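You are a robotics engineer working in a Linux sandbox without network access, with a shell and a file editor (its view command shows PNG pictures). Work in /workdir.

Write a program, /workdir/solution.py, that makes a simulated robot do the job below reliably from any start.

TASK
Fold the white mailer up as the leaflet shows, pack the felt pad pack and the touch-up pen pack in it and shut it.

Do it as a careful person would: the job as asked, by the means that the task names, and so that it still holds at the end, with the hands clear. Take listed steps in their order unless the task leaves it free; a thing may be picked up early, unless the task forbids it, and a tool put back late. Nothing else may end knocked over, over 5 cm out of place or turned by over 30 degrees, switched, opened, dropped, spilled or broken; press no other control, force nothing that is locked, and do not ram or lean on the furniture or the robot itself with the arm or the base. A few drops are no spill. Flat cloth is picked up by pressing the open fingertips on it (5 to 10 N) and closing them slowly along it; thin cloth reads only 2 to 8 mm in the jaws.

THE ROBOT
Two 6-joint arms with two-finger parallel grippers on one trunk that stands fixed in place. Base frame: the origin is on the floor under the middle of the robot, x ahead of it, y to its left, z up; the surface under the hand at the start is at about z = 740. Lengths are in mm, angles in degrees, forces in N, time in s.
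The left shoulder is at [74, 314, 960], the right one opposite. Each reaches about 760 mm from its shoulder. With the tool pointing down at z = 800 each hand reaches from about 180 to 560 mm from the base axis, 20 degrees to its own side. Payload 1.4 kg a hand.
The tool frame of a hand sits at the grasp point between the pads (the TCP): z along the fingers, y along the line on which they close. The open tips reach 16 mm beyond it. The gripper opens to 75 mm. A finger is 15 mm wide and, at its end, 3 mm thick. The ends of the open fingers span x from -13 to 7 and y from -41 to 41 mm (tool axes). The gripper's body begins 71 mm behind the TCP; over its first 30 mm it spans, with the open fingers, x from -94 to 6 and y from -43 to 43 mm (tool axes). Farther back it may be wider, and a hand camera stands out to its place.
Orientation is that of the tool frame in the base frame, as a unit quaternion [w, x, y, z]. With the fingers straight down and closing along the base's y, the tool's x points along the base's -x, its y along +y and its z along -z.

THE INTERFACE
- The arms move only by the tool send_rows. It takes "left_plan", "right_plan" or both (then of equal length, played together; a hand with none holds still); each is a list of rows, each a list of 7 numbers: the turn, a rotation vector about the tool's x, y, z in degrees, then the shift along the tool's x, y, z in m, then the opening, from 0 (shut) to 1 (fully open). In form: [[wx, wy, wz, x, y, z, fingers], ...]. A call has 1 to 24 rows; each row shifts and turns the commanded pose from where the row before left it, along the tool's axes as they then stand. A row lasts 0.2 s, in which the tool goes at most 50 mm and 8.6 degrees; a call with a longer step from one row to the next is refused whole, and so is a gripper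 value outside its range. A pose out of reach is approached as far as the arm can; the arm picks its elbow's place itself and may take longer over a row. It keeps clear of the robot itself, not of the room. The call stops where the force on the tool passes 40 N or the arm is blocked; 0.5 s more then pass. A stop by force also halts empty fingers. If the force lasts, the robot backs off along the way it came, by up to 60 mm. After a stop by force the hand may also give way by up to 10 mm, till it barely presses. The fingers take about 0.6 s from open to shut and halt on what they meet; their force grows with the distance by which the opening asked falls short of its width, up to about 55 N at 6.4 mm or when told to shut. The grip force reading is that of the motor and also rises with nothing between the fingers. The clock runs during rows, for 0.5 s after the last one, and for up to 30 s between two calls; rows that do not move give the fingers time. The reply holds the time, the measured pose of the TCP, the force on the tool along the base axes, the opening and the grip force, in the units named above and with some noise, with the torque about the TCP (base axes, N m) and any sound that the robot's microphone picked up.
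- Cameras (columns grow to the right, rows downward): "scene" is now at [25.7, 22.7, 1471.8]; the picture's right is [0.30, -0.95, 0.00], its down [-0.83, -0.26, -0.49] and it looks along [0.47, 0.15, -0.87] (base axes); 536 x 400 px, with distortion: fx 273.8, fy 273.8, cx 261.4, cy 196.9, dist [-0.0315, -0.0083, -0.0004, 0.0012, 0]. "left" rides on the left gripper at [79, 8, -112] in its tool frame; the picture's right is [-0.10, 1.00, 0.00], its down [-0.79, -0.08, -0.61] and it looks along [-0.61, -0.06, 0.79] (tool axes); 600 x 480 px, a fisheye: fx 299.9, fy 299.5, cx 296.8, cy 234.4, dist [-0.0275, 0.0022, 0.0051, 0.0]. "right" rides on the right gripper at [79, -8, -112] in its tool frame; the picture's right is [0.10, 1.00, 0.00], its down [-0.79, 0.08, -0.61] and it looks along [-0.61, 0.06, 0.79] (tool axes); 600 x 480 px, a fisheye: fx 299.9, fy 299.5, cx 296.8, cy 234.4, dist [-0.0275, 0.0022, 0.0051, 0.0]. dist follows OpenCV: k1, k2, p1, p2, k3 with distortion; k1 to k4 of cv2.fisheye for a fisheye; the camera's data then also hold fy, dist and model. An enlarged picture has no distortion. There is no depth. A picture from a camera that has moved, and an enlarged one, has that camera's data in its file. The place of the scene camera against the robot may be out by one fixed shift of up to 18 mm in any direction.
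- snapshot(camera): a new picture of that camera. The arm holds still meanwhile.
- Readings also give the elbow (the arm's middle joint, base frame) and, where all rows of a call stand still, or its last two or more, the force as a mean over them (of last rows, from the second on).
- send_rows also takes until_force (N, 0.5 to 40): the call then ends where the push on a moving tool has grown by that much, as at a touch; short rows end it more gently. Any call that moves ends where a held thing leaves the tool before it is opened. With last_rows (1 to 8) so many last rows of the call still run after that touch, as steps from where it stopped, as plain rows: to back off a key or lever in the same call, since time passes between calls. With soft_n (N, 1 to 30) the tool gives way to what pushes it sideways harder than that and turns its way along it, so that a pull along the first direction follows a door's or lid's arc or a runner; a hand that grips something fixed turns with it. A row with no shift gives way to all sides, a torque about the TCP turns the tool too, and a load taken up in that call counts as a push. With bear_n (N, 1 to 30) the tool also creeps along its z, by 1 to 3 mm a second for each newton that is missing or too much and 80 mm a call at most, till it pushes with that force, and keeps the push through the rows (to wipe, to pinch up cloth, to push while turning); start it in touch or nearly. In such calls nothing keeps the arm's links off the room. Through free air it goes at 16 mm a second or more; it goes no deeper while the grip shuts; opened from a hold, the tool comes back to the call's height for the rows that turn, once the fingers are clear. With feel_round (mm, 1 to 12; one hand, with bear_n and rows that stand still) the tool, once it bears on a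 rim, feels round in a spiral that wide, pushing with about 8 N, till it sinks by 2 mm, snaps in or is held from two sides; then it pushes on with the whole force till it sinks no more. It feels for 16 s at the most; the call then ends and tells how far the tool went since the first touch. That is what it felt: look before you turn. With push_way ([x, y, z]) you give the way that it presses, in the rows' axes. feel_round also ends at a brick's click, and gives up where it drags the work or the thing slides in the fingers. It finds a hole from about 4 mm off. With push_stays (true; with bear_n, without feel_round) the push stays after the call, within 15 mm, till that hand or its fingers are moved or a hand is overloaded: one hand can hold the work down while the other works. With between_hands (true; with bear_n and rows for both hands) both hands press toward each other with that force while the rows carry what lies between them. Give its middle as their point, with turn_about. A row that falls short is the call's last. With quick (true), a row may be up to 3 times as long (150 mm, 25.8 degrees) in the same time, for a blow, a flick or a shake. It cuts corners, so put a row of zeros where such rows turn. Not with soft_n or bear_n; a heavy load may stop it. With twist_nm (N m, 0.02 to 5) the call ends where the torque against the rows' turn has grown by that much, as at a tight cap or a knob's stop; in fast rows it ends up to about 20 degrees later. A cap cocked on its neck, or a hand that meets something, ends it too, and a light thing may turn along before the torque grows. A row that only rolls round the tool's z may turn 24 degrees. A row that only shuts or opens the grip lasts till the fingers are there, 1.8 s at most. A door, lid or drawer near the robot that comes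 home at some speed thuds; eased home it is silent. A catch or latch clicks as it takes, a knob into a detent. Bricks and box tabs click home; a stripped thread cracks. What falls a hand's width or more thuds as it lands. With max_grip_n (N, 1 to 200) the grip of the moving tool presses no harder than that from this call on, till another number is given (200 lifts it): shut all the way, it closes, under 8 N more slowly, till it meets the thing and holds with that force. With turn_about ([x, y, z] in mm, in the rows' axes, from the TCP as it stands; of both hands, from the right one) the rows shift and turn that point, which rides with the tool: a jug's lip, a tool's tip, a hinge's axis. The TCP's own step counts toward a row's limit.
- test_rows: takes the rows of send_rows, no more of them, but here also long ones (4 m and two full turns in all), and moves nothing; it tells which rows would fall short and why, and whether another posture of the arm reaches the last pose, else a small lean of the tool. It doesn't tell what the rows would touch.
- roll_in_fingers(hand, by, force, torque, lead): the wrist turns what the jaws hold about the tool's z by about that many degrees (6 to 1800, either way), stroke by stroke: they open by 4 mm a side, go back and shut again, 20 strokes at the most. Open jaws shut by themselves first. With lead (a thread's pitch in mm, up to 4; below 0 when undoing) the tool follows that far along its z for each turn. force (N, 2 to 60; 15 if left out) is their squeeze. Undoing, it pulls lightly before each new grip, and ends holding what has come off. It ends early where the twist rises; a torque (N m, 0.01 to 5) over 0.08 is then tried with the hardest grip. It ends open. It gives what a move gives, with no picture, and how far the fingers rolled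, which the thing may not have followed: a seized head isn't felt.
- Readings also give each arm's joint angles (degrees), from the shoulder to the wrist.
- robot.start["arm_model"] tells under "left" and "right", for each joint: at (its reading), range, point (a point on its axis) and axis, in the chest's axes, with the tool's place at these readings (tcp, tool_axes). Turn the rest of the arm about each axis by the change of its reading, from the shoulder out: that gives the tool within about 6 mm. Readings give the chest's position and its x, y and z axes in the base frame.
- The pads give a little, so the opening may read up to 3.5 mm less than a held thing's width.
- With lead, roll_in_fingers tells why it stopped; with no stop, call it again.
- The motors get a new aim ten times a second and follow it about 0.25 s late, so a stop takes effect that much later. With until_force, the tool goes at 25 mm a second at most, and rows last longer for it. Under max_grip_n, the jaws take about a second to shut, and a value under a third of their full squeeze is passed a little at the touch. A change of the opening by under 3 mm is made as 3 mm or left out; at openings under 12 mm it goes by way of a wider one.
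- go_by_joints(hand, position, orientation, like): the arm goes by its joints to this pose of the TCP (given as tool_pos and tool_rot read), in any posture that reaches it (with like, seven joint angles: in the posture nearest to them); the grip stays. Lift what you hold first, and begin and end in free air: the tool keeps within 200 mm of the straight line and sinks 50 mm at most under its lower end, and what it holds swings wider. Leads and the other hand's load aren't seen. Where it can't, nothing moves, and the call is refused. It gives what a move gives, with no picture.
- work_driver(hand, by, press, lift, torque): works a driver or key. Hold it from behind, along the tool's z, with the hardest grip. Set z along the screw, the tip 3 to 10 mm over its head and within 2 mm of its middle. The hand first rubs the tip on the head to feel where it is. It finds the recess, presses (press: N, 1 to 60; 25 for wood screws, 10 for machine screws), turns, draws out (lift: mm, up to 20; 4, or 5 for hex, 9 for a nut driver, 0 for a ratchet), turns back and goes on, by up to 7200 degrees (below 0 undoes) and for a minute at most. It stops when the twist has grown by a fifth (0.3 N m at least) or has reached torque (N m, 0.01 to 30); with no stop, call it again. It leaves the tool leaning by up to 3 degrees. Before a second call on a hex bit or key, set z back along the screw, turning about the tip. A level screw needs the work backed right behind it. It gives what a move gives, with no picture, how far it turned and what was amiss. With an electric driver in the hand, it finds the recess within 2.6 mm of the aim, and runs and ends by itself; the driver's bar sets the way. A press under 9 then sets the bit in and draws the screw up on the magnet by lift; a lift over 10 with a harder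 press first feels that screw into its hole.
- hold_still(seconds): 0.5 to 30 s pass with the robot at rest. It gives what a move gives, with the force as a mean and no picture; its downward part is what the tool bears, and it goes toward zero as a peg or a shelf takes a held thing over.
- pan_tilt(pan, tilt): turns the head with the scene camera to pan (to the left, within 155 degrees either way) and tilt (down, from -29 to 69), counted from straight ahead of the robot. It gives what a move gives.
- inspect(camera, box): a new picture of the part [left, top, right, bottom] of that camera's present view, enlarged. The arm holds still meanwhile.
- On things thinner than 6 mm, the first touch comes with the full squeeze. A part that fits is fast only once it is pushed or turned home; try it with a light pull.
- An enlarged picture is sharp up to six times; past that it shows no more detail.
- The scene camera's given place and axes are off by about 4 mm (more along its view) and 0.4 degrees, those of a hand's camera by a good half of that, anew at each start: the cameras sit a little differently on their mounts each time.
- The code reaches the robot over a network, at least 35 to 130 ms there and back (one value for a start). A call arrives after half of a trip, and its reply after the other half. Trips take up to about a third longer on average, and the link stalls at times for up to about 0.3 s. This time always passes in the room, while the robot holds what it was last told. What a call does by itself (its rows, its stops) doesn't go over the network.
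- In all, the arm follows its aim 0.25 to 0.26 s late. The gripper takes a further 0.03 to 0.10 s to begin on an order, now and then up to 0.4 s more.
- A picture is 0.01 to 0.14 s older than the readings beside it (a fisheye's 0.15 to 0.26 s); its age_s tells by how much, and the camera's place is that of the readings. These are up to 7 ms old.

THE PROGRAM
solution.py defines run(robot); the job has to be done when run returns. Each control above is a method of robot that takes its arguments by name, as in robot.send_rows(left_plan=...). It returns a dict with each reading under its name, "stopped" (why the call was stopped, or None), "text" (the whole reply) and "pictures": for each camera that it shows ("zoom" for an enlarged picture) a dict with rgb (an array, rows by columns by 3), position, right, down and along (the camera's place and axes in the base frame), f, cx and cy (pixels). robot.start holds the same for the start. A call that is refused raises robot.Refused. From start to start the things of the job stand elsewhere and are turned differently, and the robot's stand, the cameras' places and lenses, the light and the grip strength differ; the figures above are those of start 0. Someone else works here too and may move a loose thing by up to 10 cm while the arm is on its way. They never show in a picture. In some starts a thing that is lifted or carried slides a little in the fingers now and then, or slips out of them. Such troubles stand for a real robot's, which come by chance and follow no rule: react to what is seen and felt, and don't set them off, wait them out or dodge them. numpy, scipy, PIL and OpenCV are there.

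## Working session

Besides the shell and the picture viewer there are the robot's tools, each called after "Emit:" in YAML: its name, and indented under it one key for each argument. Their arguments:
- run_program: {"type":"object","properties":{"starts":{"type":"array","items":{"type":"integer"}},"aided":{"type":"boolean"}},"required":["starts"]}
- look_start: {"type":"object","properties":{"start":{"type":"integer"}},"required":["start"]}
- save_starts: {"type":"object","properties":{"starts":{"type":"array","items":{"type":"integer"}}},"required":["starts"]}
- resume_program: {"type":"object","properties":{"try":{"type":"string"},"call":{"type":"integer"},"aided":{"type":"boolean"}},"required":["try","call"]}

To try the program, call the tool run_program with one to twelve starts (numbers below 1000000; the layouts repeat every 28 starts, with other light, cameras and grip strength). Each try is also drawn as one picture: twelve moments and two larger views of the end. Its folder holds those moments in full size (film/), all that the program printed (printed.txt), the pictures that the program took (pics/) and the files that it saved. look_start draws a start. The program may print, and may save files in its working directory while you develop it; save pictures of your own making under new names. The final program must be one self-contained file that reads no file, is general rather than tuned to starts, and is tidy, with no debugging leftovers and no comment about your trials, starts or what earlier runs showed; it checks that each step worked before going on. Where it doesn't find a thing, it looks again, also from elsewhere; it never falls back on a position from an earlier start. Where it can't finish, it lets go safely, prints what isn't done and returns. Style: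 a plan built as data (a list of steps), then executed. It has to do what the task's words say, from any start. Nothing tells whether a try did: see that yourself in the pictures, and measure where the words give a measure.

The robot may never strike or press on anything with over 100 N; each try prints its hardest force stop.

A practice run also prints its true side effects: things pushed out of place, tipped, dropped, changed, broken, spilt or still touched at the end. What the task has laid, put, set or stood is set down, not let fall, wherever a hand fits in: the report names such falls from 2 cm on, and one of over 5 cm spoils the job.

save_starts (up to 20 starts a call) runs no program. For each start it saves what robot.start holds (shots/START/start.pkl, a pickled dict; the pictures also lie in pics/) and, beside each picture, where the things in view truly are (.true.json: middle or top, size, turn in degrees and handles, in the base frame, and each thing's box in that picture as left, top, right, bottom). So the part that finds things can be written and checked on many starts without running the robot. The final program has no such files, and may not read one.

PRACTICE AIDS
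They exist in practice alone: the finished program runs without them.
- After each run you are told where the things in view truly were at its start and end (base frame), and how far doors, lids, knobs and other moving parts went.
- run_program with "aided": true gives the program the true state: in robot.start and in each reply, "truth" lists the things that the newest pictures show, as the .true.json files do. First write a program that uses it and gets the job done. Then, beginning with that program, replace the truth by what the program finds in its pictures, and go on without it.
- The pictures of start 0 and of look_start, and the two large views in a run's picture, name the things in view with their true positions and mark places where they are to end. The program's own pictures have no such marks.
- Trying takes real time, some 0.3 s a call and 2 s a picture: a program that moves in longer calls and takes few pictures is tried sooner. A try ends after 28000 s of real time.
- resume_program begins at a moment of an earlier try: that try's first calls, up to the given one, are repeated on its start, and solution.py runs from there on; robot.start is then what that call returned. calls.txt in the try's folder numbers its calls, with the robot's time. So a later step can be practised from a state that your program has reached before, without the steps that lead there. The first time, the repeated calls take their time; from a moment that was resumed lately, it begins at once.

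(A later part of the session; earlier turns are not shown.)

```bash
cd /workdir/dev; wc -l *.py; cat mk.py; cat main.py; cat aided.py
```

```text
    88 aided.py
   256 arm.py
    99 body.py
    17 dbg.py
    91 dry.py
    39 ds.py
     8 exp.py
    60 flat.py
   204 geo.py
     2 lib.py
    90 main.py
     8 mk.py
    12 mont.py
   491 ops.py
    38 opt.py
    11 pics.py
   277 prep.py
   136 push.py
    44 scan.py
   130 see.py
    11 t.py
   204 track.py
    21 tt.py
    27 util.py
  2364 total
"""mk.py [run number] [first step] [last step] [state]: build the aided practice program"""
import sys,glob,base64,zlib,pickle
a=sys.argv[1:]; run=a[0] if a else '-'; first=int(a[1]) if len(a)>1 else 0; last=int(a[2]) if len(a)>2 else 99
st=''
if run!='-':
    f=glob.glob(f'/workdir/runs/0{run.replace(".","_start")}{"" if "." in run else "_*"}/state{a[3] if len(a)>3 else first}.pkl')[0]; raw=open(f,'rb').read(); st=base64.b64encode(zlib.compress(raw)).decode(); print(f.split('/')[-2],'call',pickle.loads(raw)['calls'])
s=''.join(open(f'/workdir/dev/{n}.py').read() for n in('geo','arm','flat','see','track','dbg','push','prep','ops','main','aided'))+f'STATE={st!r}; FIRST={first}; LAST={last}; VERBOSE=False; PICS=True\n'
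open('/workdir/solution.py','w').write(s); compile(s,'s','exec')


# ---------------------------------------------------------------- the plan
# loose: the angles at which the creases that a step works on may stand after it. done: the check of its result.
Step = collections.namedtuple('Step', 'title action arguments done loose', defaults=[{}])
TRIES = 5


def fold(title, action, arguments, crease, least, span):
    return Step(title, action, arguments, lambda job: job.folds[crease] >= least, {crease: range(*span, 3)})


def park(name, hand):
    return Step(f'lay the {name} aside', Job.park, (name, hand), lambda job: job.parked(name))


def pack(name, hand):
    return Step(f'pack the {name}', Job.pack_in, (name, hand), lambda job: name in job.packed)


def spread(side):
    return Step(f'bend the {side} wing back', Job.spread_wing, (side,), lambda job: job.folds[side + ' wing'] < 6,
                {side + ' wing': range(-30, 40, 3)})


def side_wall(side):
    outer, top, inner = (f'{side} {name}' for name in ('outer', 'top', 'inner'))
    return [Step(f'lift the {side} flap', Job.lift_flap, (side,), lambda job: job.flap_height(side) > 14,
                 {top: range(0, 50, 6), inner: range(0, 40, 8), outer: range(0, 20, 6)}),
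            Step(f'roll the {side} flap over', Job.roll_flap, (side,), lambda job: side in job.locked,
                 {outer: range(0, 91, 9), top: range(0, 91, 16), inner: range(0, 101, 20)})]


PLAN = [
    Step('find the mailer', Job.survey, (), lambda job: job.place is not None),
    Step('calibrate the arms', Job.calibrate, (), lambda job: job.calibrations > 0),
    park('felt pad pack', 'right'),
    park('pen pack', 'left'),
    Step('slide the mailer between the hands', Job.slide_blank, (), Job.in_place),
    Step('calibrate the arms there', Job.calibrate, (), lambda job: job.calibrations > 1),
    Step('raise the front wall', Job.raise_front, ('right',), lambda job: job.folds['front'] >= 30,
         {'front': range(0, 120, 5), 'back': range(0, 50, 10), 'floor': range(0, 45, 10)}),
    fold('fold the front wall up', Job.push_front, ('right', 'rear of floor', 152), 'front', 78, (20, 120)),
    fold('fold the back wall up', Job.push_back, ('flap', 158), 'back', 78, (10, 110)),
    *map(spread, HANDS),
    *[fold(f'fold the {side} {wall} ear in', Job.fold_ear, (side, wall), f'{side} {wall} ear', 86, (-30, 120))
      for side in HANDS for wall in ('front', 'back')],
    fold('square the front wall', Job.push_front, ('right', 'tray', 96), 'front', 83, (55, 110)),
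    fold('square the back wall', Job.push_back, ('flap', 100), 'back', 84, (55, 110)),
    *side_wall('right'),
    *side_wall('left'),
    pack('felt pad pack', 'right'),
    pack('pen pack', 'left'),
    fold('fold the tuck in', Job.fold_tuck, ('right',), 'tuck', 68, (-10, 120)),
    fold('fold the right wing in', Job.fold_wing, ('right',), 'right wing', 83, (-20, 120)),
    fold('fold the left wing in', Job.fold_wing, ('left',), 'left wing', 83, (-20, 120)),
    Step('shut the lid', Job.shut_lid, ('left',), Job.is_shut, {'lid': range(-4, 95, 4), 'tuck': range(45, 111, 8)}),
]


def carry_out(job, step):
    """Do a step, and again if need be, till its result is seen. Tells whether it was."""
    job.loose = step.loose
    for job.tries in range(TRIES):
        if step.done(job):
            return True
        job.log('== %s try %d' % (step.title, job.tries))
        try:
            step.action(job, *[job.rig.arms.get(word, word) for word in step.arguments])
            if step.loose:
                job.look()
        except (Trouble, job.rig.robot.Refused) as trouble:
            print(f'{step.title}: {trouble}')
            job.log('trouble %s' % trouble)
            with contextlib.suppress(Trouble, job.rig.robot.Refused):
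                job.recover()
    return step.done(job)


def run(robot):
    job = Job(robot)
    for k, step in enumerate(PLAN):
        if not carry_out(job, step):
            print('Not done:', '; '.join(later.title for later in PLAN[k:]))
            break
    else:
        print('The mailer is folded, packed and shut.')
    with contextlib.suppress(Trouble, robot.Refused):
        job.recover()
        job.clear_view()


# ================================================================ practice only: the truth is logged, never used
DATA,LOG,SEEN=[],[],{}
def _record(job,tag):
    r=job.rig.reply; th=truth(r); job.true_folds.update({k:t['now'] for k,t in th.items() if 'now' in t}); job.true=true_box(r,job.true)
    DATA.append(dict(call=job.rig.calls,step=job.step,tag=tag,folds=dict(job.true_folds),seen=[k for k in th if k in PANELS],box=job.gauge@job.true,prior=(job.box,dict(job.folds)),levelling=job.eyes.levelling,wood=job.eyes.whole.wood,
        arms={n:(a.true_chain(a.q),a.width) for n,a in job.rig.arms.items()},packs={k:(t['centre'],t['yaw'],t.get('tilt')) for k,t in th.items() if k[-4:]=='pack'},gauge=job.gauge,slack=job.slack(),loose=job.asked))
    pickle.dump(DATA,open('data.pkl','wb'))
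_zoom=Eyes.zoom
def _zoomed(self,*a,**k):
    v=_zoom(self,*a,**k)
    if AIDED and JOB.step>5: _record(JOB,JOB.tag)
    return v
Eyes.zoom=_zoomed
def _log(self,tag,pic=False):
    if tag[:2]=='==':
        LOG.append(f'{tag} ({self.step}) call {self.rig.calls}')
        if self.tries: print('again',self.step)
        return
    if (pic and PICS or tag[:7]=='trouble') and self.step>5:
        self.tag=tag; self.eyes.zoom(np.concatenate([at(T,o[1,:,:3]) for T,o in zip(panel_poses(self.box,{**self.folds,**self.true_folds}).values(),FACES)]))
    o=' '.join(f"{a.name[0]}{at(inv(self.box)@a.now,END).round().astype(int)}w{a.width:.0f}" for a in self.rig.moved if at(a.now,END)[2]<920 and self.box is not None)
    LOG.append(f"  {self.rig.calls} {tag}: {news(self)} | {o}"); open('log.txt','w').write('\n'.join(LOG))
def news(self):
    now=fine(self.rig.reply).split(); seen=SEEN.copy(); SEEN.update({re.match('[a-z]+=|.',w).group():w for w in now})
    return ' '.join(w for w in now if w not in seen.values())
_play=Rig.play
def _played(self,plans,**k):
    self.moved=list(plans); return _play(self,plans,**k)
Rig.play=_played
def short(k): return ''.join(w[0] for w in k.split()) if ' ' in k else k
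def brief(f): return ' '.join(f"{short(k)}={v:.0f}" for k,v in f.items() if abs(v)>1.5)
_look=Job.look
def _looked(self,**loose):
    self.tag,self.asked='look',loose or self.loose; free=[*self.slack(),*self.asked]; _look(self,**loose); o=''
    if AIDED:
        d,w=gap(self.gauge@self.true,self.box); bad=[k for k in free if k in DATA[-1]['seen'] and abs(self.folds[k]-self.true_folds[k])>{'front':3,'back':4,'lid':8,'outer':5,'top':99,'inner':99,'tuck':25}.get(k.split()[-1],9)]
        if bad or np.abs(d).max()>3.5 or abs(w[2])>1.2: o=f" OFF {np.r_[d[:2],w[2]]} "+' '.join(f'{short(k)}={self.true_folds[k]:.0f}' for k in bad)
    LOG.append(f'  {self.rig.calls} look {self.box[:2,3]} {heading(self.box):.1f} q{self.eyes.agreement:.2f} {brief({k:self.folds[k] for k in free})}{o}')
Job.log,Job.look,Job.tag,Job.asked=_log,_looked,'',{}
_find=Bench.find_blank
def _found(self,level=False):
    _find(self,level)
    if AIDED: self.true=true_box(self.rig.reply); self.gauge=self.box@inv(self.true)
    LOG.append(f'  blank {self.box[:2,3]} {heading(self.box):.1f}')
Bench.find_blank=_found
_pack=Bench.find_pack
def _packed(self,n,a):
    T=_pack(self,n,a); LOG.append(f'  {n} {T[:2,3]} {heading(T):.0f}'); return T
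Bench.find_pack=_packed
_sight=Bench.sight
def _sighted(self,a,**k):
    self.rig.settle(); N=a.now; ok=_sight(self,a,**k); LOG.append(f'  sight {a.name} {ok} {gap(N,a.now)[0]} {gap(N,a.now)[1]}'); return ok
Bench.sight=_sighted
_call=Rig.call
def _counted(self,c,**k):
    self.calls+=1; r=_call(self,c,**k)
    extra={k for k in set(r)-KNOWN if not any(w in k for w in('stops so far','stopped in','joints allow','mean force','times; it','taken'))}
    if extra or r.get('stopped'): LOG.append(f"    {self.calls} {({k:str(r[k])[:80] for k in extra})} {r.get('stopped')}")
    return r
KNOWN={h+k for h in HANDS for k in('_tool_pos','_tool_rot','_force','_moment','_gripper_width','_grasp_force','_joint angles','_elbow')}|{'time','text','stopped','pictures','truth','chest position','chest axes','head pan, tilt'}
Rig.call=_counted; Rig.calls=0; Rig.moved=[]
def dump(job):
    e=job.eyes
    return {'arms':{n:a.__dict__ for n,a in job.rig.arms.items()},'job':{k:v for k,v in job.__dict__.items() if k not in('rig','left','right','eyes','holds')},
            'holds':{a.name:v for a,v in job.holds.items()},'eyes':e and ({k:v for k,v in e.whole.pic.items() if k!='rgb'},e.levelling,e.whole.wood,(e.scenery*15).round().astype('u1')),'calls':job.rig.calls}
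def restore(robot,st):
    job=Job.__new__(Job); rig=job.rig=Rig.__new__(Rig); rig.robot=robot; rig.reply=robot.start; rig.arms={}; rig.heard=set(); rig.moved=[]
    for n,d in st['arms'].items(): rig.arms[n]=Arm.__new__(Arm); rig.arms[n].__dict__.update(d)
    job.left=rig.left=rig.arms['left']; job.right=rig.right=rig.arms['right']; job.__dict__.update(st['job']); rig.calls=st['calls']
    job.holds={a:st.get('holds',{}).get(n) for n,a in rig.arms.items()}
    e=job.eyes=Eyes.__new__(Eyes); pic,e.levelling,wood,sc=st['eyes']; e.scenery=sc/np.float32(15); e.rig=rig; e.whole=e.view({**pic,'rgb':np.full((400,536,3),200,'u1')},wood)
    return job
def run(robot):
    global JOB,AIDED
    AIDED='truth' in robot.start
    if STATE: job=restore(robot,pickle.loads(zlib.decompress(base64.b64decode(STATE))))
    else: job=Job(robot); job.true_folds={}
    JOB=job
    try:
        for k,step in list(enumerate(PLAN))[FIRST:LAST]:
            pickle.dump(dump(job),open(f'state{k}.pkl','wb')); job.step=k
            if not carry_out(job,step): print('NOT DONE',k,step.title); break
            if k==0: LOG.append(f'  edge {job.edge} leaflet {job.leaflet} place {job.place[:2,3]}')
        else: pickle.dump(dump(job),open(f'state{k+1}.pkl','wb'))
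    finally: open('log.txt','w').write('\n'.join(LOG))
    print('end call',job.rig.calls,'looks off:',sum('OFF' in l for l in LOG),brief(job.true_folds or job.folds))
```

```bash
cd /workdir/dev; cat ops.py
```

```text
# Where the fingertips set a pack down: x, y, how far from its middle they hold it, and their lean away from the lid.
BERTHS = {'felt pad pack': (17, 43, 20, 16), 'pen pack': (-14, 20, 24, 7)}
LOCKED = {'outer': 90, 'top': 81, 'inner': 98, 'front ear': 90, 'back ear': 90}
BACK_CREASE = np.array([51.5, 0, 0])
# Where the fingertips hold the card down: x, y, their azimuth, dip and roll, and their opening.
HOLDS = {'back wall': (103, -10, (-88, 46, 0), 0), 'rear of floor': (22, 52, (-88, 46, 0), 0),
         'flap': (0, 165, (-90, 46, 0), 70), 'tray': (-5, 24, (-62, 54, 0), 0)}
# At these angles of an ear: the azimuth, dip and roll that keep the hand off the wing and the walls.
EAR_TURNS = {'front': ([-30, 30, 90, 150, 176], [-60, -70, -80, -100, -108], [48, 48, 48, 42, 40], [0] * 5),
             'back': ([-35, 60, 90, 120, 176], [-42, -70, -70, -70, -52], [32, 32, 32, 28, 24], [-92] * 5)}


def swung(panel, deg, point):
    """Where a point of the flat blank gets to when this panel's crease is folded."""
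    return at(hinge(*PANELS[panel][1:3], deg), point)


class Job(Bench):
    """Poses and forces are written for the left hand, in the mailer's frame; the right hand mirrors them."""

    def __init__(self, robot):
        super().__init__(robot)
        self.holds, self.tries = {self.left: None, self.right: None}, 0
        self.folds, self.loose, self.locked, self.packed = dict.fromkeys(PANELS, 0.), {}, set(), set()

    def slack(self):
        """The creases that may give a little while others are worked on."""
        folds = self.folds
        walls = [wall for wall in ('front', 'back') if folds[wall] > 20 and len(self.locked) < 2]
        sides = [f'{side} {wall} ear' for side in HANDS for wall in walls] + ['left wing', 'right wing'] * bool(folds['back'] > 60)
        return walls + [name for name in sides if folds[name] < 60] + ['lid', 'tuck'] * bool(folds['tuck'] > 30 or 'lid' in self.holds.values())

    def look(self, **loose):
        """See where the mailer lies and how far its creases are folded."""
        self.box, self.folds = self.eyes.mailer(self.box, self.folds, self.slack(), loose or self.loose)
        self.locked = {side for side in self.locked if self.folds[side + ' outer'] > 82}
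        for side in self.locked:
            self.folds.update({f'{side} {name}': angle for name, angle in LOCKED.items()})
        if len(self.locked) == 2:
            self.folds.update(front=89.5, back=89.5)

    def way(self, arm, point, R, spot=END, push=(0, 0, 0), grip=None, **expect):
        """The waypoint at which this spot of the hand lies at this point."""
        M = MIRROR if arm.side < 0 else np.eye(4)
        T = self.box @ M @ pose(point - R @ spot, R) @ M
        return T, grip, list((self.box @ M)[:3, :3] @ push), {k.replace('_', ' ').replace('my', arm.name): v for k, v in expect.items()}

    def sweep(self, arm, way, start, end, force, most, stride=18):
        """Push a panel round its crease, never far ahead of it, and the harder the more the fingertip lags."""
        angles = np.arange(start - 10, end + 20, 2.)
        tips = np.array([at(way(a)[0], END) for a in angles])
        reached, tired = start, 0
        while reached < end - 3 and tired < 3:
            aim = min(reached + stride, end + 4)
            self.go(arm, (way(aim)[0], way(aim - 10, force=force)[2], way(aim)[3]), speed=7, rest=1)
            before, reached = reached, angles[np.linalg.norm(tips - at(arm.now, END), axis=1).argmin()]
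            tired += force >= most and reached < before + 4
            force = np.clip(force + np.clip(.13 * (aim - reached), -1, 2), 1, most)
        return reached

    def stand_by(self, arm):
        return self.way(arm, [-60, 230, 130], tool(-60, 55))

    def leave(self, arm, opening=None, rise=12):
        """Let go, draw the hand back along its fingers and take it to the side of the mailer."""
        self.go(arm, [0, 0, 0], opening, speed=14)
        T = raised(arm.goal, rise)
        _, y, z = at(inv(self.box) @ T, END)
        back = np.clip(min((105 - z) / -T[2, 2], 240 - y * arm.side), 0, 130)
        self.go(arm, T, T @ pose([0, 0, -back]), speed=14)
        self.go(arm, self.stand_by(arm), speed=25)
        self.rig.anchor(arm)
        self.holds[arm] = None

    def press(self, arm, name):
        """Hold the card down with the shut fingers, and see where it then lies."""
        other = self.other(arm)
        for each in (arm, other) if name == 'tray' else (arm,):
            if self.holds[each]:
                self.leave(each)
        x, y, angles, opening = HOLDS[name]
        R = tool(*angles)
        T, _, push, _ = self.way(arm, [x, y, CARD / 2], R, lowest(R, opening), (0, 0, -24))
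        self.holds[arm] = name
        self.go(arm, (raised(T, 25) @ pose([0, 0, -100]), opening), raised(T, 25))
        self.go(arm, T, push, speed=8, rest=1)
        self.log('held')
        if name != 'back wall':
            self.folds['floor'] = 0
        if self.holds[other]:
            self.leave(other)
        self.look()

    def hold(self, arm, name):
        """Hold the mailer down. If it has been pushed off its place, draw it back under the fingertips."""
        if self.holds[arm] != name:
            self.press(arm, name)
        for _ in range(3):
            off = gap(self.box, self.place)[0]
            if name == 'flap' or np.linalg.norm(off) < 14:
                return
            push = list(arm.push)
            self.go(arm, [0, 0, -8], (pose(off) @ arm.goal, list(2.5 * unit(off) - 8 * Z)), speed=5, rest=2)
            moved = (at(arm.now, END) - at(arm.goal, END)) * (X + Y)
            self.go(arm, (pose(moved) @ arm.goal, [0, 0, -8]), push, rest=1)
            self.box = pose(off + moved) @ self.box
            self.log('drawn')
            self.look()

    def tilt_floor(self, arm):
        """Push the front edge toward the back crease till it rises: the floor stays a little tilted."""
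        lean = rot(Y, -4) @ tool(-90, 62)
        spot = lowest(lean, OPENING)

        def edge(a, radius, force, **expect):
            tilt = hinge(BACK_CREASE, Y, a)
            return self.way(arm, at(tilt, [51.5 - radius, 45, -1.4]), lean, spot, tilt[:3, :3] @ [force, 0, min(1, a / 10)],
                            tilt=expect.get('tilt', a))
        self.go(arm, self.way(arm, [-120, 45, 70], lean, spot, grip=OPENING), self.way(arm, [-119, 45, 9], lean, spot), rest=2)
        self.sight(arm)
        self.press(self.other(arm), 'back wall')
        self.go(arm, self.way(arm, [-113, 45, -1.4], lean, spot), [0, 0, -7], speed=4, rest=1)
        self.go(arm, self.way(arm, [-109, 45, -1.4], lean, spot, (12, 0, -7)), speed=1, rest=1)
        self.go(arm, *[edge(a, 160.5, 8.5) for a in (0, 2, 5, 10, 16, 22, 27)], speed=7)
        self.log('V', True)
        self.go(arm, *[edge(a, 160.5, 6) for a in (20, 12)], edge(9, 172, 0, tilt=5), speed=7)
        self.log('off', True)

    def front_way(self, arm, a, r=46, force=0., lean=None, opening=40, **expect):
        lean = np.interp(a, [95, 125], [25, 5]) if lean is None else lean
        return self.way(arm, swung('front', a, [-51.5 - r, 62, -1.5]), rot(Y, -lean) @ tool(-90, 62),
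                        (6, -opening / 2, TIP), rot(Y, a) @ [0, 0, force], opening, **expect)

    def raise_front(self, arm):
        """Tilt the floor about the back crease, pinch the front wall and keep it up while the floor goes down."""
        def ramp(a, radius, opening=56, z=0, **expect):
            return self.way(arm, at(hinge(BACK_CREASE, Y, a), [51.5 - radius, 55, z - 1.5]), rot(Y, -30) @ tool(-90, 62),
                            (6, -opening / 2, TIP), grip=opening, **expect)

        def pinch(a, tilt=0., force=0., **expect):
            crease = at(hinge(BACK_CREASE, Y, tilt), [-51.5, 55, 0])
            return self.way(arm, crease + rot(Y, a) @ [-36, 0, 0], rot(Y, a - 90) @ tool(-90, 62), (6, 0, TIP),
                            (0, 0, -force), 0, tilt=tilt, front=a - tilt, **expect)
        self.travel({each: self.stand_by(each)[0] for each in self.holds})
        if self.folds['back'] + self.folds['floor'] < 8:
            self.tilt_floor(arm)
        else:
            self.press(self.other(arm), 'back wall')
            self.go(arm, ramp(7, 190, z=90))
        self.go(arm, ramp(7, 176), ramp(2, 170), ramp(2.2, 154, tilt=6), speed=6)
        self.log('in')
        self.go(arm, *[ramp(a, *along(a, [5, 30, 58], [151, 148, 139], [56, 44, 16]), tilt=a + (60 - a) / 10)
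                       for a in (*range(5, 54, 8), 58)], speed=8, rest=2)
        self.go(arm, pinch(59, 59), speed=4, rest=4)
        self.log('pinch', True)
        self.go(arm, *[pinch(a, a) for a in (70, 80, 88)], speed=8, rest=10)
        self.log('V', True)
        self.go(arm, *[pinch(max(a, 60), a) for a in (75, 60, 48)], speed=9)
        self.leave(self.other(arm))
        self.go(arm, *[pinch(60, tilt, 2, back=41) for tilt in range(40, -1, -10)], speed=9, rest=1)
        self.go(arm, *[pinch(a, 0, 3) for a in (70, 80, 90, 100, 106)], speed=6, rest=1)
        self.log('up', True)
        self.press(self.other(arm), 'rear of floor')
        self.go(arm, self.front_way(arm, 100, 40, lean=-10, opening=20), *[self.front_way(arm, a, front=max(a, 56)) for a in range(90, 39, -10)], speed=8)
        self.leave(arm)

    def push_front(self, arm, hold, end):
        """Card springs back, so a wall is first laid almost onto the floor and kept there a while."""
        self.hold(self.other(arm), hold)
        start = self.folds['front'] - 14
        self.go(arm, self.front_way(arm, start + 15, 125), self.front_way(arm, start, 80), self.front_way(arm, start))
        self.go(arm, *[self.front_way(arm, a, force=np.interp(a, [start, 100, 136, 152], [0, 3, 3.5, 7]), front=max(a, start + 14))
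                       for a in np.linspace(start, end, 12)], speed=6, rest=3)
        self.log('front', True)
        self.rig.call('hold_still', seconds=30 if end > 140 else 1 + 10 * self.tries)
        self.log('front')
        self.go(arm, *[self.front_way(arm, a, front=max(a, 85)) for a in np.linspace(end, 60, 10)], speed=8)
        self.leave(arm)

    def push_back(self, hold, end):
        """The same for the back wall, with the left hand's fingers laid behind the lid."""
        def peg(a, force=0., y=None, **expect):
            y = y or np.interp(a, [60, 90], [98, 68])
            r = np.interp(a, [60, 100, 140], [110, 105, 48])
            az, dip, below = along(a, [10, 90, 165], [-65, -93, -75], [24, 24, 35], [9 + (122 - min(y, 98)) * .8, 8, 8])
            return self.way(L, swung('back', a, [51.5 + r, y, -below]), tool(az + max(y - 98, 0) / 5, dip, -90), END, rot(Y, -a) @ [0, 0, force], 0, **expect)
        L = self.left
        self.hold(self.right, hold)
        start = max(self.folds['back'] - 14, 18)
        self.go(L, self.way(L, [30, 200, 110], tool(-75, 45, -45), grip=0), raised(peg(start + 20, y=185)[0], 10), peg(start, y=160))
        self.go(L, peg(start), speed=12)
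        self.log('under')
        self.go(L, *[peg(a, 1.5, back=np.clip(a, self.folds['back'], 151)) for a in np.linspace(start, end, 14)], speed=11, rest=2)
        self.log('back', True)
        if end > 140:
            self.go(L, peg(end, 6), rest=2)
        self.rig.call('hold_still', seconds=30 if end > 140 else 1 + 10 * self.tries)
        self.log('back')
        self.go(L, *[peg(a, back=max(a, 85)) for a in np.linspace(end, 62, 10)], speed=12)
        self.leave(L, rise=0)

    def spread_wing(self, arm):
        """A wing that leans in would catch the side flap, so pinch it and twist it back."""
        def wing(a, opening=0):
            point = at(self.frame('left wing', left_wing=a), [176, 117, 0])
            return self.way(arm, point, rot(Z, a) @ tool(-90, 66), grip=opening, my_wing=a)
        self.hold(self.other(arm), 'flap' if self.holds[self.other(arm)] == 'flap' else 'tray')
        start = self.folds[arm.name + ' wing']
        self.go(arm, (wing(start)[0] @ pose([0, 0, -65]), 44))
        self.go(arm, wing(start, 44), wing(start), speed=12, rest=2, max_grip_n=30)
        self.go(arm, *[wing(a) for a in np.linspace(start, -17 - 6 * self.tries, 5)], speed=5, rest=5)
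        self.log('spread', True)
        self.go(arm, wing(0), speed=5)
        self.leave(arm, 44)

    def fold_ear(self, arm, wall):
        """Lay an ear against the inside of its wall, from where it springs back to square."""
        name, end = f'{arm.name} {wall} ear', 1 if wall == 'back' else -1

        def ear(a, r=37., force=0., ear=None):
            point = swung(wall, self.folds[wall], swung(f'left {wall} ear', a, [end * 67.5, 89.5 + r, -7]))
            point[2] = 16
            R = tool(*along(a, *EAR_TURNS[wall]))
            return self.way(arm, point, R, END, rot(Z, end * a) @ [-end * force, 0, 0], 0, **{name: max(a - 4, start + 20) if ear is None else ear})
        self.hold(self.other(arm), 'tray')
        start = self.folds[name] - 20
        self.go(arm, (ear(start, 70)[0] @ pose([0, 0, -80]), 0))
        self.go(arm, ear(start, 70), ear(start), speed=10, rest=1)
        self.log('at')
        self.go(arm, *[ear(a, force=1.5 + self.tries) for a in np.linspace(start, 180, 11)], speed=8, rest=3)
        self.log('ear', True)
        self.rig.call('hold_still', seconds=1 + 10 * self.tries)
        self.go(arm, *[ear(a, ear=max(a - 4, 92)) for a in range(160, 59, -20)], speed=10)
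        self.log('off')
        self.leave(arm)

    def flap_way(self, arm, y, z, lean, opening=0, finger=0, force=(0, 0), x=-8, **expect):
        """finger: 1 for the outer fingertip, -1 for the inner one, 0 for the middle between them"""
        return self.way(arm, [x, y, z], rot(X, -lean) @ tool(0, 64), (6, finger * opening / 2, TIP), (0, *force), opening, **expect)

    def lift_flap(self, arm):
        self.hold(self.other(arm), 'tray')
        self.go(arm, self.flap_way(arm, 215, 120, 20), self.flap_way(arm, 228, 50, 4, OPENING, 1, x=-25))

        def edge(y, z, force=(0, 0), **expect):
            return self.flap_way(arm, y, z, 4, OPENING, 1, force, -25, **expect)
        self.go(arm, edge(222, 10), rest=1)
        self.go(arm, edge(218, -1.4), edge(218, -1.4, (0, -3)), speed=4, rest=1)
        self.go(arm, edge(213, -1.4, (-7, -3)), speed=2, rest=2)
        self.log('touch')

        def raised(a, share=1.):
            point, force = rot(X, a) @ [0, 61, -1.4], rot(X, .8 * a) @ [0, -share * np.interp(a, [0, 45], [7, 6]), 0]
            return edge(152 + point[1], point[2], force[1:], my_top=a)
        self.go(arm, *[raised(a) for a in (3, 8, 14, 20, 28, 36, 44)], speed=5, rest=1)
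        self.log('lift')
        self.go(arm, *[raised(a) for a in (52, 60, 68)], speed=5, rest=1)
        self.log('lift')
        self.go(arm, raised(58, .5), raised(48, 0), edge(225, 50, my_top=20), speed=6, rest=1)

    def roll_flap(self, arm):
        def peg(a, r, lean, force=0., **expect):
            _, y, z = swung('left outer', a, [0, 93 + r, 0])
            return self.flap_way(arm, y, z, lean, force=(rot(X, a) @ [0, 0, force])[1:], **expect)
        self.go(arm, self.flap_way(arm, 245, 45, 30), self.flap_way(arm, 228, 9, 58), self.flap_way(arm, 180, 7, 58, my_top=45), speed=12)
        self.log('under')
        self.go(arm, *[peg(a, 80, np.interp(a, [10, 100], [58, 45]), 1.5, my_outer=a - 8) for a in range(15, 96, 10)], speed=8, rest=1)
        self.log('up', True)
        self.go(arm, self.flap_way(arm, 72, 78, 28, force=(-2, -1), my_outer=90, my_top=50), self.flap_way(arm, 72, 78, 26, 46, -1, (-2, -1)), speed=5, rest=1)
        self.log('open')
        self.go(arm, self.flap_way(arm, 60, 70, 20, 52, -1, (-1.5, -2), my_top=75), self.flap_way(arm, 53, 59, 14, 52, -1, (0, -3), my_top=90), speed=5, rest=1)
        self.log('over', True)
        self.go(arm, self.flap_way(arm, 53, 46, 10, 48, -1, (0, -3), my_inner=22), self.flap_way(arm, 58, 32, 6, 39, -1, (0, -2), my_inner=45),
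                self.flap_way(arm, 68, 22, 3, 27, -1, (0, -1), my_inner=65), speed=4, rest=1)
        self.log('down', True)
        self.go(arm, self.flap_way(arm, 86, 22, 0, 0, my_inner=90), rest=2, max_grip_n=25)
        self.log('pinch')
        for lean, pull in ((12, 4), (18, 6), (24, 8), (24, 10)):
            self.go(arm, self.flap_way(arm, 88, 25, lean, 0, force=(0, pull)), rest=2)
            self.log('rock')
            self.go(arm, self.flap_way(arm, 89, 24, 0, 0, force=(0, pull)), rest=3)
            self.log('pull')
            if arm.width < 12:
                break
        self.rig.heard.clear()
        for force in (16, 24, 30):
            self.go(arm, self.flap_way(arm, 88, 22, 0, 0, force=(0, -force)), rest=3)
            self.log('push')
            if 'click' in self.rig.heard:
                self.locked.add(arm.name)
                break
        self.go(arm, [0, 0, 0])
        self.go(arm, self.flap_way(arm, 89, 20, 0, 30), self.flap_way(arm, 89, 85, 0, 30), speed=10, rest=1)
        self.leave(arm)

    def withdraw(self):
        """Take both hands off the mailer and out of the head camera's view."""
        for arm in self.holds:
            if self.holds[arm]:
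                self.leave(arm)
        self.clear_view()

    def pack_in(self, name, arm):
        """Set a pack on the floor of the tray, clear of where the wings and the tuck will come down."""
        (x, y, offset, lean), width = BERTHS[name], PACKS[name][1]

        def over(x, y, z, lean=lean, opening=0):
            return self.way(arm, [x, y, z], rot(Y, -lean) @ tool(-90, 70), (0, -opening / 2, TIP))[0]

        def ways(pack):
            for grasp in grasps(pack, 70, offset):
                for extra in (0, -360 * arm.side):
                    yield carried(grasp, beside[:3, 3] * (X + Y) + grasp[:3, 3] * Z, gap(grasp, beside)[1][2] + extra, 9)
        beside = over(-15, 215, 22, 0)
        self.withdraw()
        way = self.take(arm, name, ways)
        self.carry(arm, name, *[raised(T, 18) for T in way])
        self.carry(arm, name, over(-15, 215, 86, 4), over(-12, y + 10, 86, 6), over(x / 2 - 8, y, 58, lean / 2 + 3), over(x - 3, y, 38))
        self.log('in')
        self.carry(arm, name, over(x - 2, y, 26), over(x, y, 16), speed=4)
        self.log('set', True)
        self.go(arm, width + 7, rest=3)
        if name == 'felt pad pack':
            # The pack has tipped flat, so the front fingertip can slide it to the back wall and make room for the other.
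            self.go(arm, *[(over(x, y - offset, 12, 19, opening), opening) for x, opening in ((-9, 50), (6, 38), (1, 38))], speed=5)
            self.log('shove', True)
        self.go(arm, over(x - lean / 4, y, 42), speed=8, max_grip_n=200)
        self.go(arm, over(-12, y, 70, 8), over(-15, y + 40, 100, 6), over(-30, 215, 120, 0), speed=10)
        self.look()
        self.see_packs()

    def see_packs(self):
        """Note which packs lie in the tray, clear of where the wings and the tuck will come down."""
        view = self.eyes.zoom(at(self.box, CUBE * [150, 230, 120]))
        for name, size in PACKS.items():
            pack = spot_pack(view, name)
            self.packed.discard(name)
            if pack is not None:
                x, y, _ = at(inv(self.box) @ pack, CUBE * size).T
                self.log('%s at %s %.0f' % (name[:3], gap(self.box, pack)[0], heading(pack) - heading(self.box)))
                if -42 < x.min() and x.max() < 60 and np.abs(y).max() < 76:
                    self.packed.add(name)

    def frame(self, panel, **folds):
        return panel_poses(np.eye(4), {**self.folds, **{k.replace('_', ' '): v for k, v in folds.items()}})[panel]

    def flap_height(self, side):
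        return at(self.frame(side + ' inner'), [0, 213 if side == 'left' else -213, 0])[2]

    def is_shut(self):
        """Whether the lid lies level, with the tuck inside the front wall."""
        return self.folds['lid'] >= 86 and at(self.frame('tuck'), [240, 0, 0])[0] > -54

    def hold_wall(self, arm):
        def wall(y, z, opening, force=0.):
            return self.way(arm, [-51.5, y, z], tool(-90, 31), (6, 0, TIP), (0, 0, -force), opening)
        if self.holds[self.other(arm)]:
            self.let_go(self.other(arm))
            self.look()
        if self.holds[arm] != 'front wall':
            self.holds[arm] = 'front wall'
            self.go(arm, wall(150, 120, 24), wall(90, 85, 24), wall(52, 46, 24), speed=14)
            self.go(arm, wall(52, 46, 0), wall(52, 46, 0, 3), rest=3, max_grip_n=40)
            self.log('hold')
            self.look()

    def hold_lid(self, arm):
        def lid(y, u, opening, force=0., az=-90, dip=26):
            F = self.frame('lid')
            return self.way(arm, at(F, [109.5 + u, y, 0]), F[:3, :3] @ rot(Y, 90) @ tool(az, dip), (6, 0, TIP), (0, 0, -force), opening)
        if self.holds[arm] != 'lid':
            self.travel({each: self.way(each, [-20, 200, 150], tool(-80, 45))[0] for each in self.holds})
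            self.holds[arm] = 'lid'
            self.go(arm, self.way(arm, [-10, 175, 125], tool(-80, 38)), lid(150, 56, 50, az=-83, dip=32), lid(110, 40, 50, az=-86, dip=29),
                    lid(64, 22, 44), speed=16)
            self.go(arm, lid(64, 22, 0), lid(64, 22, 0, 4), rest=3, max_grip_n=45)
            self.log('hold')
            self.look()

    def let_go(self, arm):
        """Open the fingers that pinch the lid or the front wall, and draw them back."""
        lid, self.holds[arm] = self.holds[arm] == 'lid', None
        self.go(arm, [0, 0, 0], 44 if lid else 24, speed=14)
        self.go(arm, nudge(arm.goal @ pose([0, 0, -85 if lid else -70]), [0, 0, 0, 0, 0, 6 * arm.side * lid]), speed=14)

    def fold_tuck(self, arm):
        self.hold_lid(self.other(arm))

        def tuck(a, s=None, force=0., y=15, tuck=None):
            s = s or np.interp(a, [90, 150], [45, 39])
            F = self.frame('tuck', tuck=a)
            R = tool(*along(a, [-20, 40, 90, 160], [-78, -80, -80, -68], [34, 38, 48, 50]))
            return self.way(arm, at(F, [208.4 + s, y, -6]), R, END, F[:3, 2] * force, 0, tuck=max(a - 6, 0) if tuck is None else tuck)
        start = self.folds['tuck'] - 8
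        self.go(arm, self.way(arm, [20, 150, 195], tool(-76, 34), grip=0), tuck(start - 18, y=95), tuck(start - 18))
        self.go(arm, tuck(start, force=1), speed=7)
        self.sweep(arm, tuck, start, 165, 4, 10)
        self.log('tuck', True)
        if self.tries:
            self.rig.call('hold_still', seconds=10 * self.tries)
        self.go(arm, *[tuck(a, tuck=max(a - 6, 80)) for a in range(140, 59, -20)], tuck(50, 60, tuck=80), speed=10)

    def fold_wing(self, arm):
        def wing(a, d=36, force=0., wing=None):
            F = self.frame('left wing', left_wing=a)
            R = tool(*along(a, [0, 170], [-76, -45], [28, 24], [0, 40]))
            return self.way(arm, at(F, [109.5 + 40, 81 + d, -7]), R, END, F[:3, 2] * force, 0, my_wing=max(a - 8, 0) if wing is None else wing)
        (self.hold_lid if arm is self.right else self.hold_wall)(self.other(arm))
        start = self.folds[arm.name + ' wing'] - 22
        self.go(arm, self.way(arm, [15, 175, 145], tool(-76, 38), grip=0), wing(start, 75), wing(start))
        self.sweep(arm, wing, start, 178, 2, 7, 26)
        self.rig.call('hold_still', seconds=min(30, 5 + 15 * self.tries))
        self.log('wing')
        self.go(arm, *[wing(a, force=1, wing=a - 8) for a in range(160, 99, -20)], wing(80, wing=90), speed=6)
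        self.log('back')
        self.go(arm, wing(60, wing=90), wing(60, 80, wing=90), speed=8)

    def recover(self):
        """After a mishap, take both hands off whatever they touch."""
        for arm in self.holds:
            if np.linalg.norm(at(arm.now, END) - self.box[:3, 3]) < 270:
                self.leave(arm, 30 if arm.grip < arm.width - 1.5 else None)
            self.holds[arm] = None
        if self.calibrations > 1:
            self.look()

    def wedge(self, arm, lid, tuck, slack, force, lift=0.):
        """The front fingertip on the tuck, and the rear finger behind the corner between tuck and lid."""
        s, lean = along(lid, [0, 17, 30, 70], [40, 40, 38, 22], [6, 22, 25, 25])
        F = self.frame('lid', lid=lid)
        front, R = at(self.frame('tuck', lid=lid, tuck=tuck), [208.4 + s, 20, -1.5]), rot(Y, -lean)
        to_corner = (at(F, [209.9, 20, -1.5]) - front) @ R[:, 0]
        to_lid = (at(inv(F), front)[2] + 1.5) / -(F[:3, 2] @ R[:, 0])
        opening = min(max(to_corner, to_lid) + slack, OPENING)
        return self.way(arm, front + lift * R[:, 2], R @ tool(-90, np.interp(tuck, [60, 100], [48, 56])), (6, -opening / 2, TIP),
                        (0, 0, -force), opening, lid=lid, tuck=tuck)

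    def tuck_in(self, arm):
        """Bring the lid down with its corner wedged between the fingers, which keeps the tuck bent till it is inside."""
        holder = self.other(arm)
        if self.folds['lid'] < 15:
            self.hold_wall(holder)
        lid, tuck = self.folds['lid'], self.folds['tuck']
        self.go(arm, self.way(arm, [-10, 140, 175], tool(-80, 42)), self.way(arm, [25 - lid, 110, 190], tool(-90, 42), grip=52))
        self.go(arm, self.wedge(arm, lid, tuck - 10, 12, 0, 14), rest=1)
        self.go(arm, *[self.wedge(arm, lid, a, *along(a, [85, 115], [12, 2], [1, 2])) for a in np.linspace(tuck - 10, 115, 5)], speed=5, rest=1)
        self.log('wedge')
        aim = lid
        for _ in range(7):
            aims = np.linspace(aim, min(aim + 22, 73), 4)[1:]
            self.go(arm, *[self.wedge(arm, a, 115, 1, 2.5) for a in aims], speed=6, rest=1)
            self.log('lid %d' % aims[-1])
            if self.holds[holder] and aims[-1] > 15:
                self.let_go(holder)
            self.look(lid=range(int(lid) - 12, int(aims[-1]) + 14, 3), tuck=range(95, 141, 9))
            lid = self.folds['lid']
            aim = min(aims[-1], lid + 4)
            if lid > 62:
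                return
            if np.linalg.norm(gap(self.box, self.place)[0]) > 60:
                break
        raise Trouble('the lid does not follow the fingers')

    def shut_lid(self, arm):
        """Press the lid home with the rear fingertip, which stays where it lay in the wedge."""
        def top(lid, force, lean=5., lift=0.):
            point = at(self.frame('lid', lid=lid), [109.5 + u, 20, -1.5]) + lift * Z
            return self.way(arm, point, rot(Y, -lean) @ tool(-90, 58), (6, 30, TIP), (0, 0, -force), 60, lid=lid, tuck=200 - lid * 1.22)
        lid, u = self.folds['lid'], 72
        if lid < 64:
            self.tuck_in(arm)
            lid = self.folds['lid']
            tip = at(inv(self.box @ self.frame('lid')) @ arm.now, [6, arm.side * arm.width / 2, TIP])
            u = np.clip(tip[0] - 109.5, 55, 80)
        else:
            self.go(arm, self.way(arm, [-30, 120, 140], tool(-85, 50), grip=60), top(lid, 0, lift=25))
        self.go(arm, top(lid + 3, 3, 15), speed=4, rest=2)
        self.log('open u=%d' % u)
        self.look(lid=range(55, 93, 3), tuck=range(70, 121, 10))
        tip = at(inv(self.box @ self.frame('lid')) @ arm.now, [6, arm.side * arm.width / 2, TIP])
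        u = np.clip(tip[0] - 109.5, 50, 85)
        self.go(arm, top(max(lid, 82), 3, 10), top(90, 4), speed=4, rest=2)
        self.log('down', True)
        self.go(arm, top(90, 20 + 6 * self.tries), rest=4)
        self.log('press')
        self.go(arm, top(90, 0), top(90, 0, lift=12), speed=4)
        self.log('ease')
        for each in (arm, self.other(arm)):
            self.leave(each)
```

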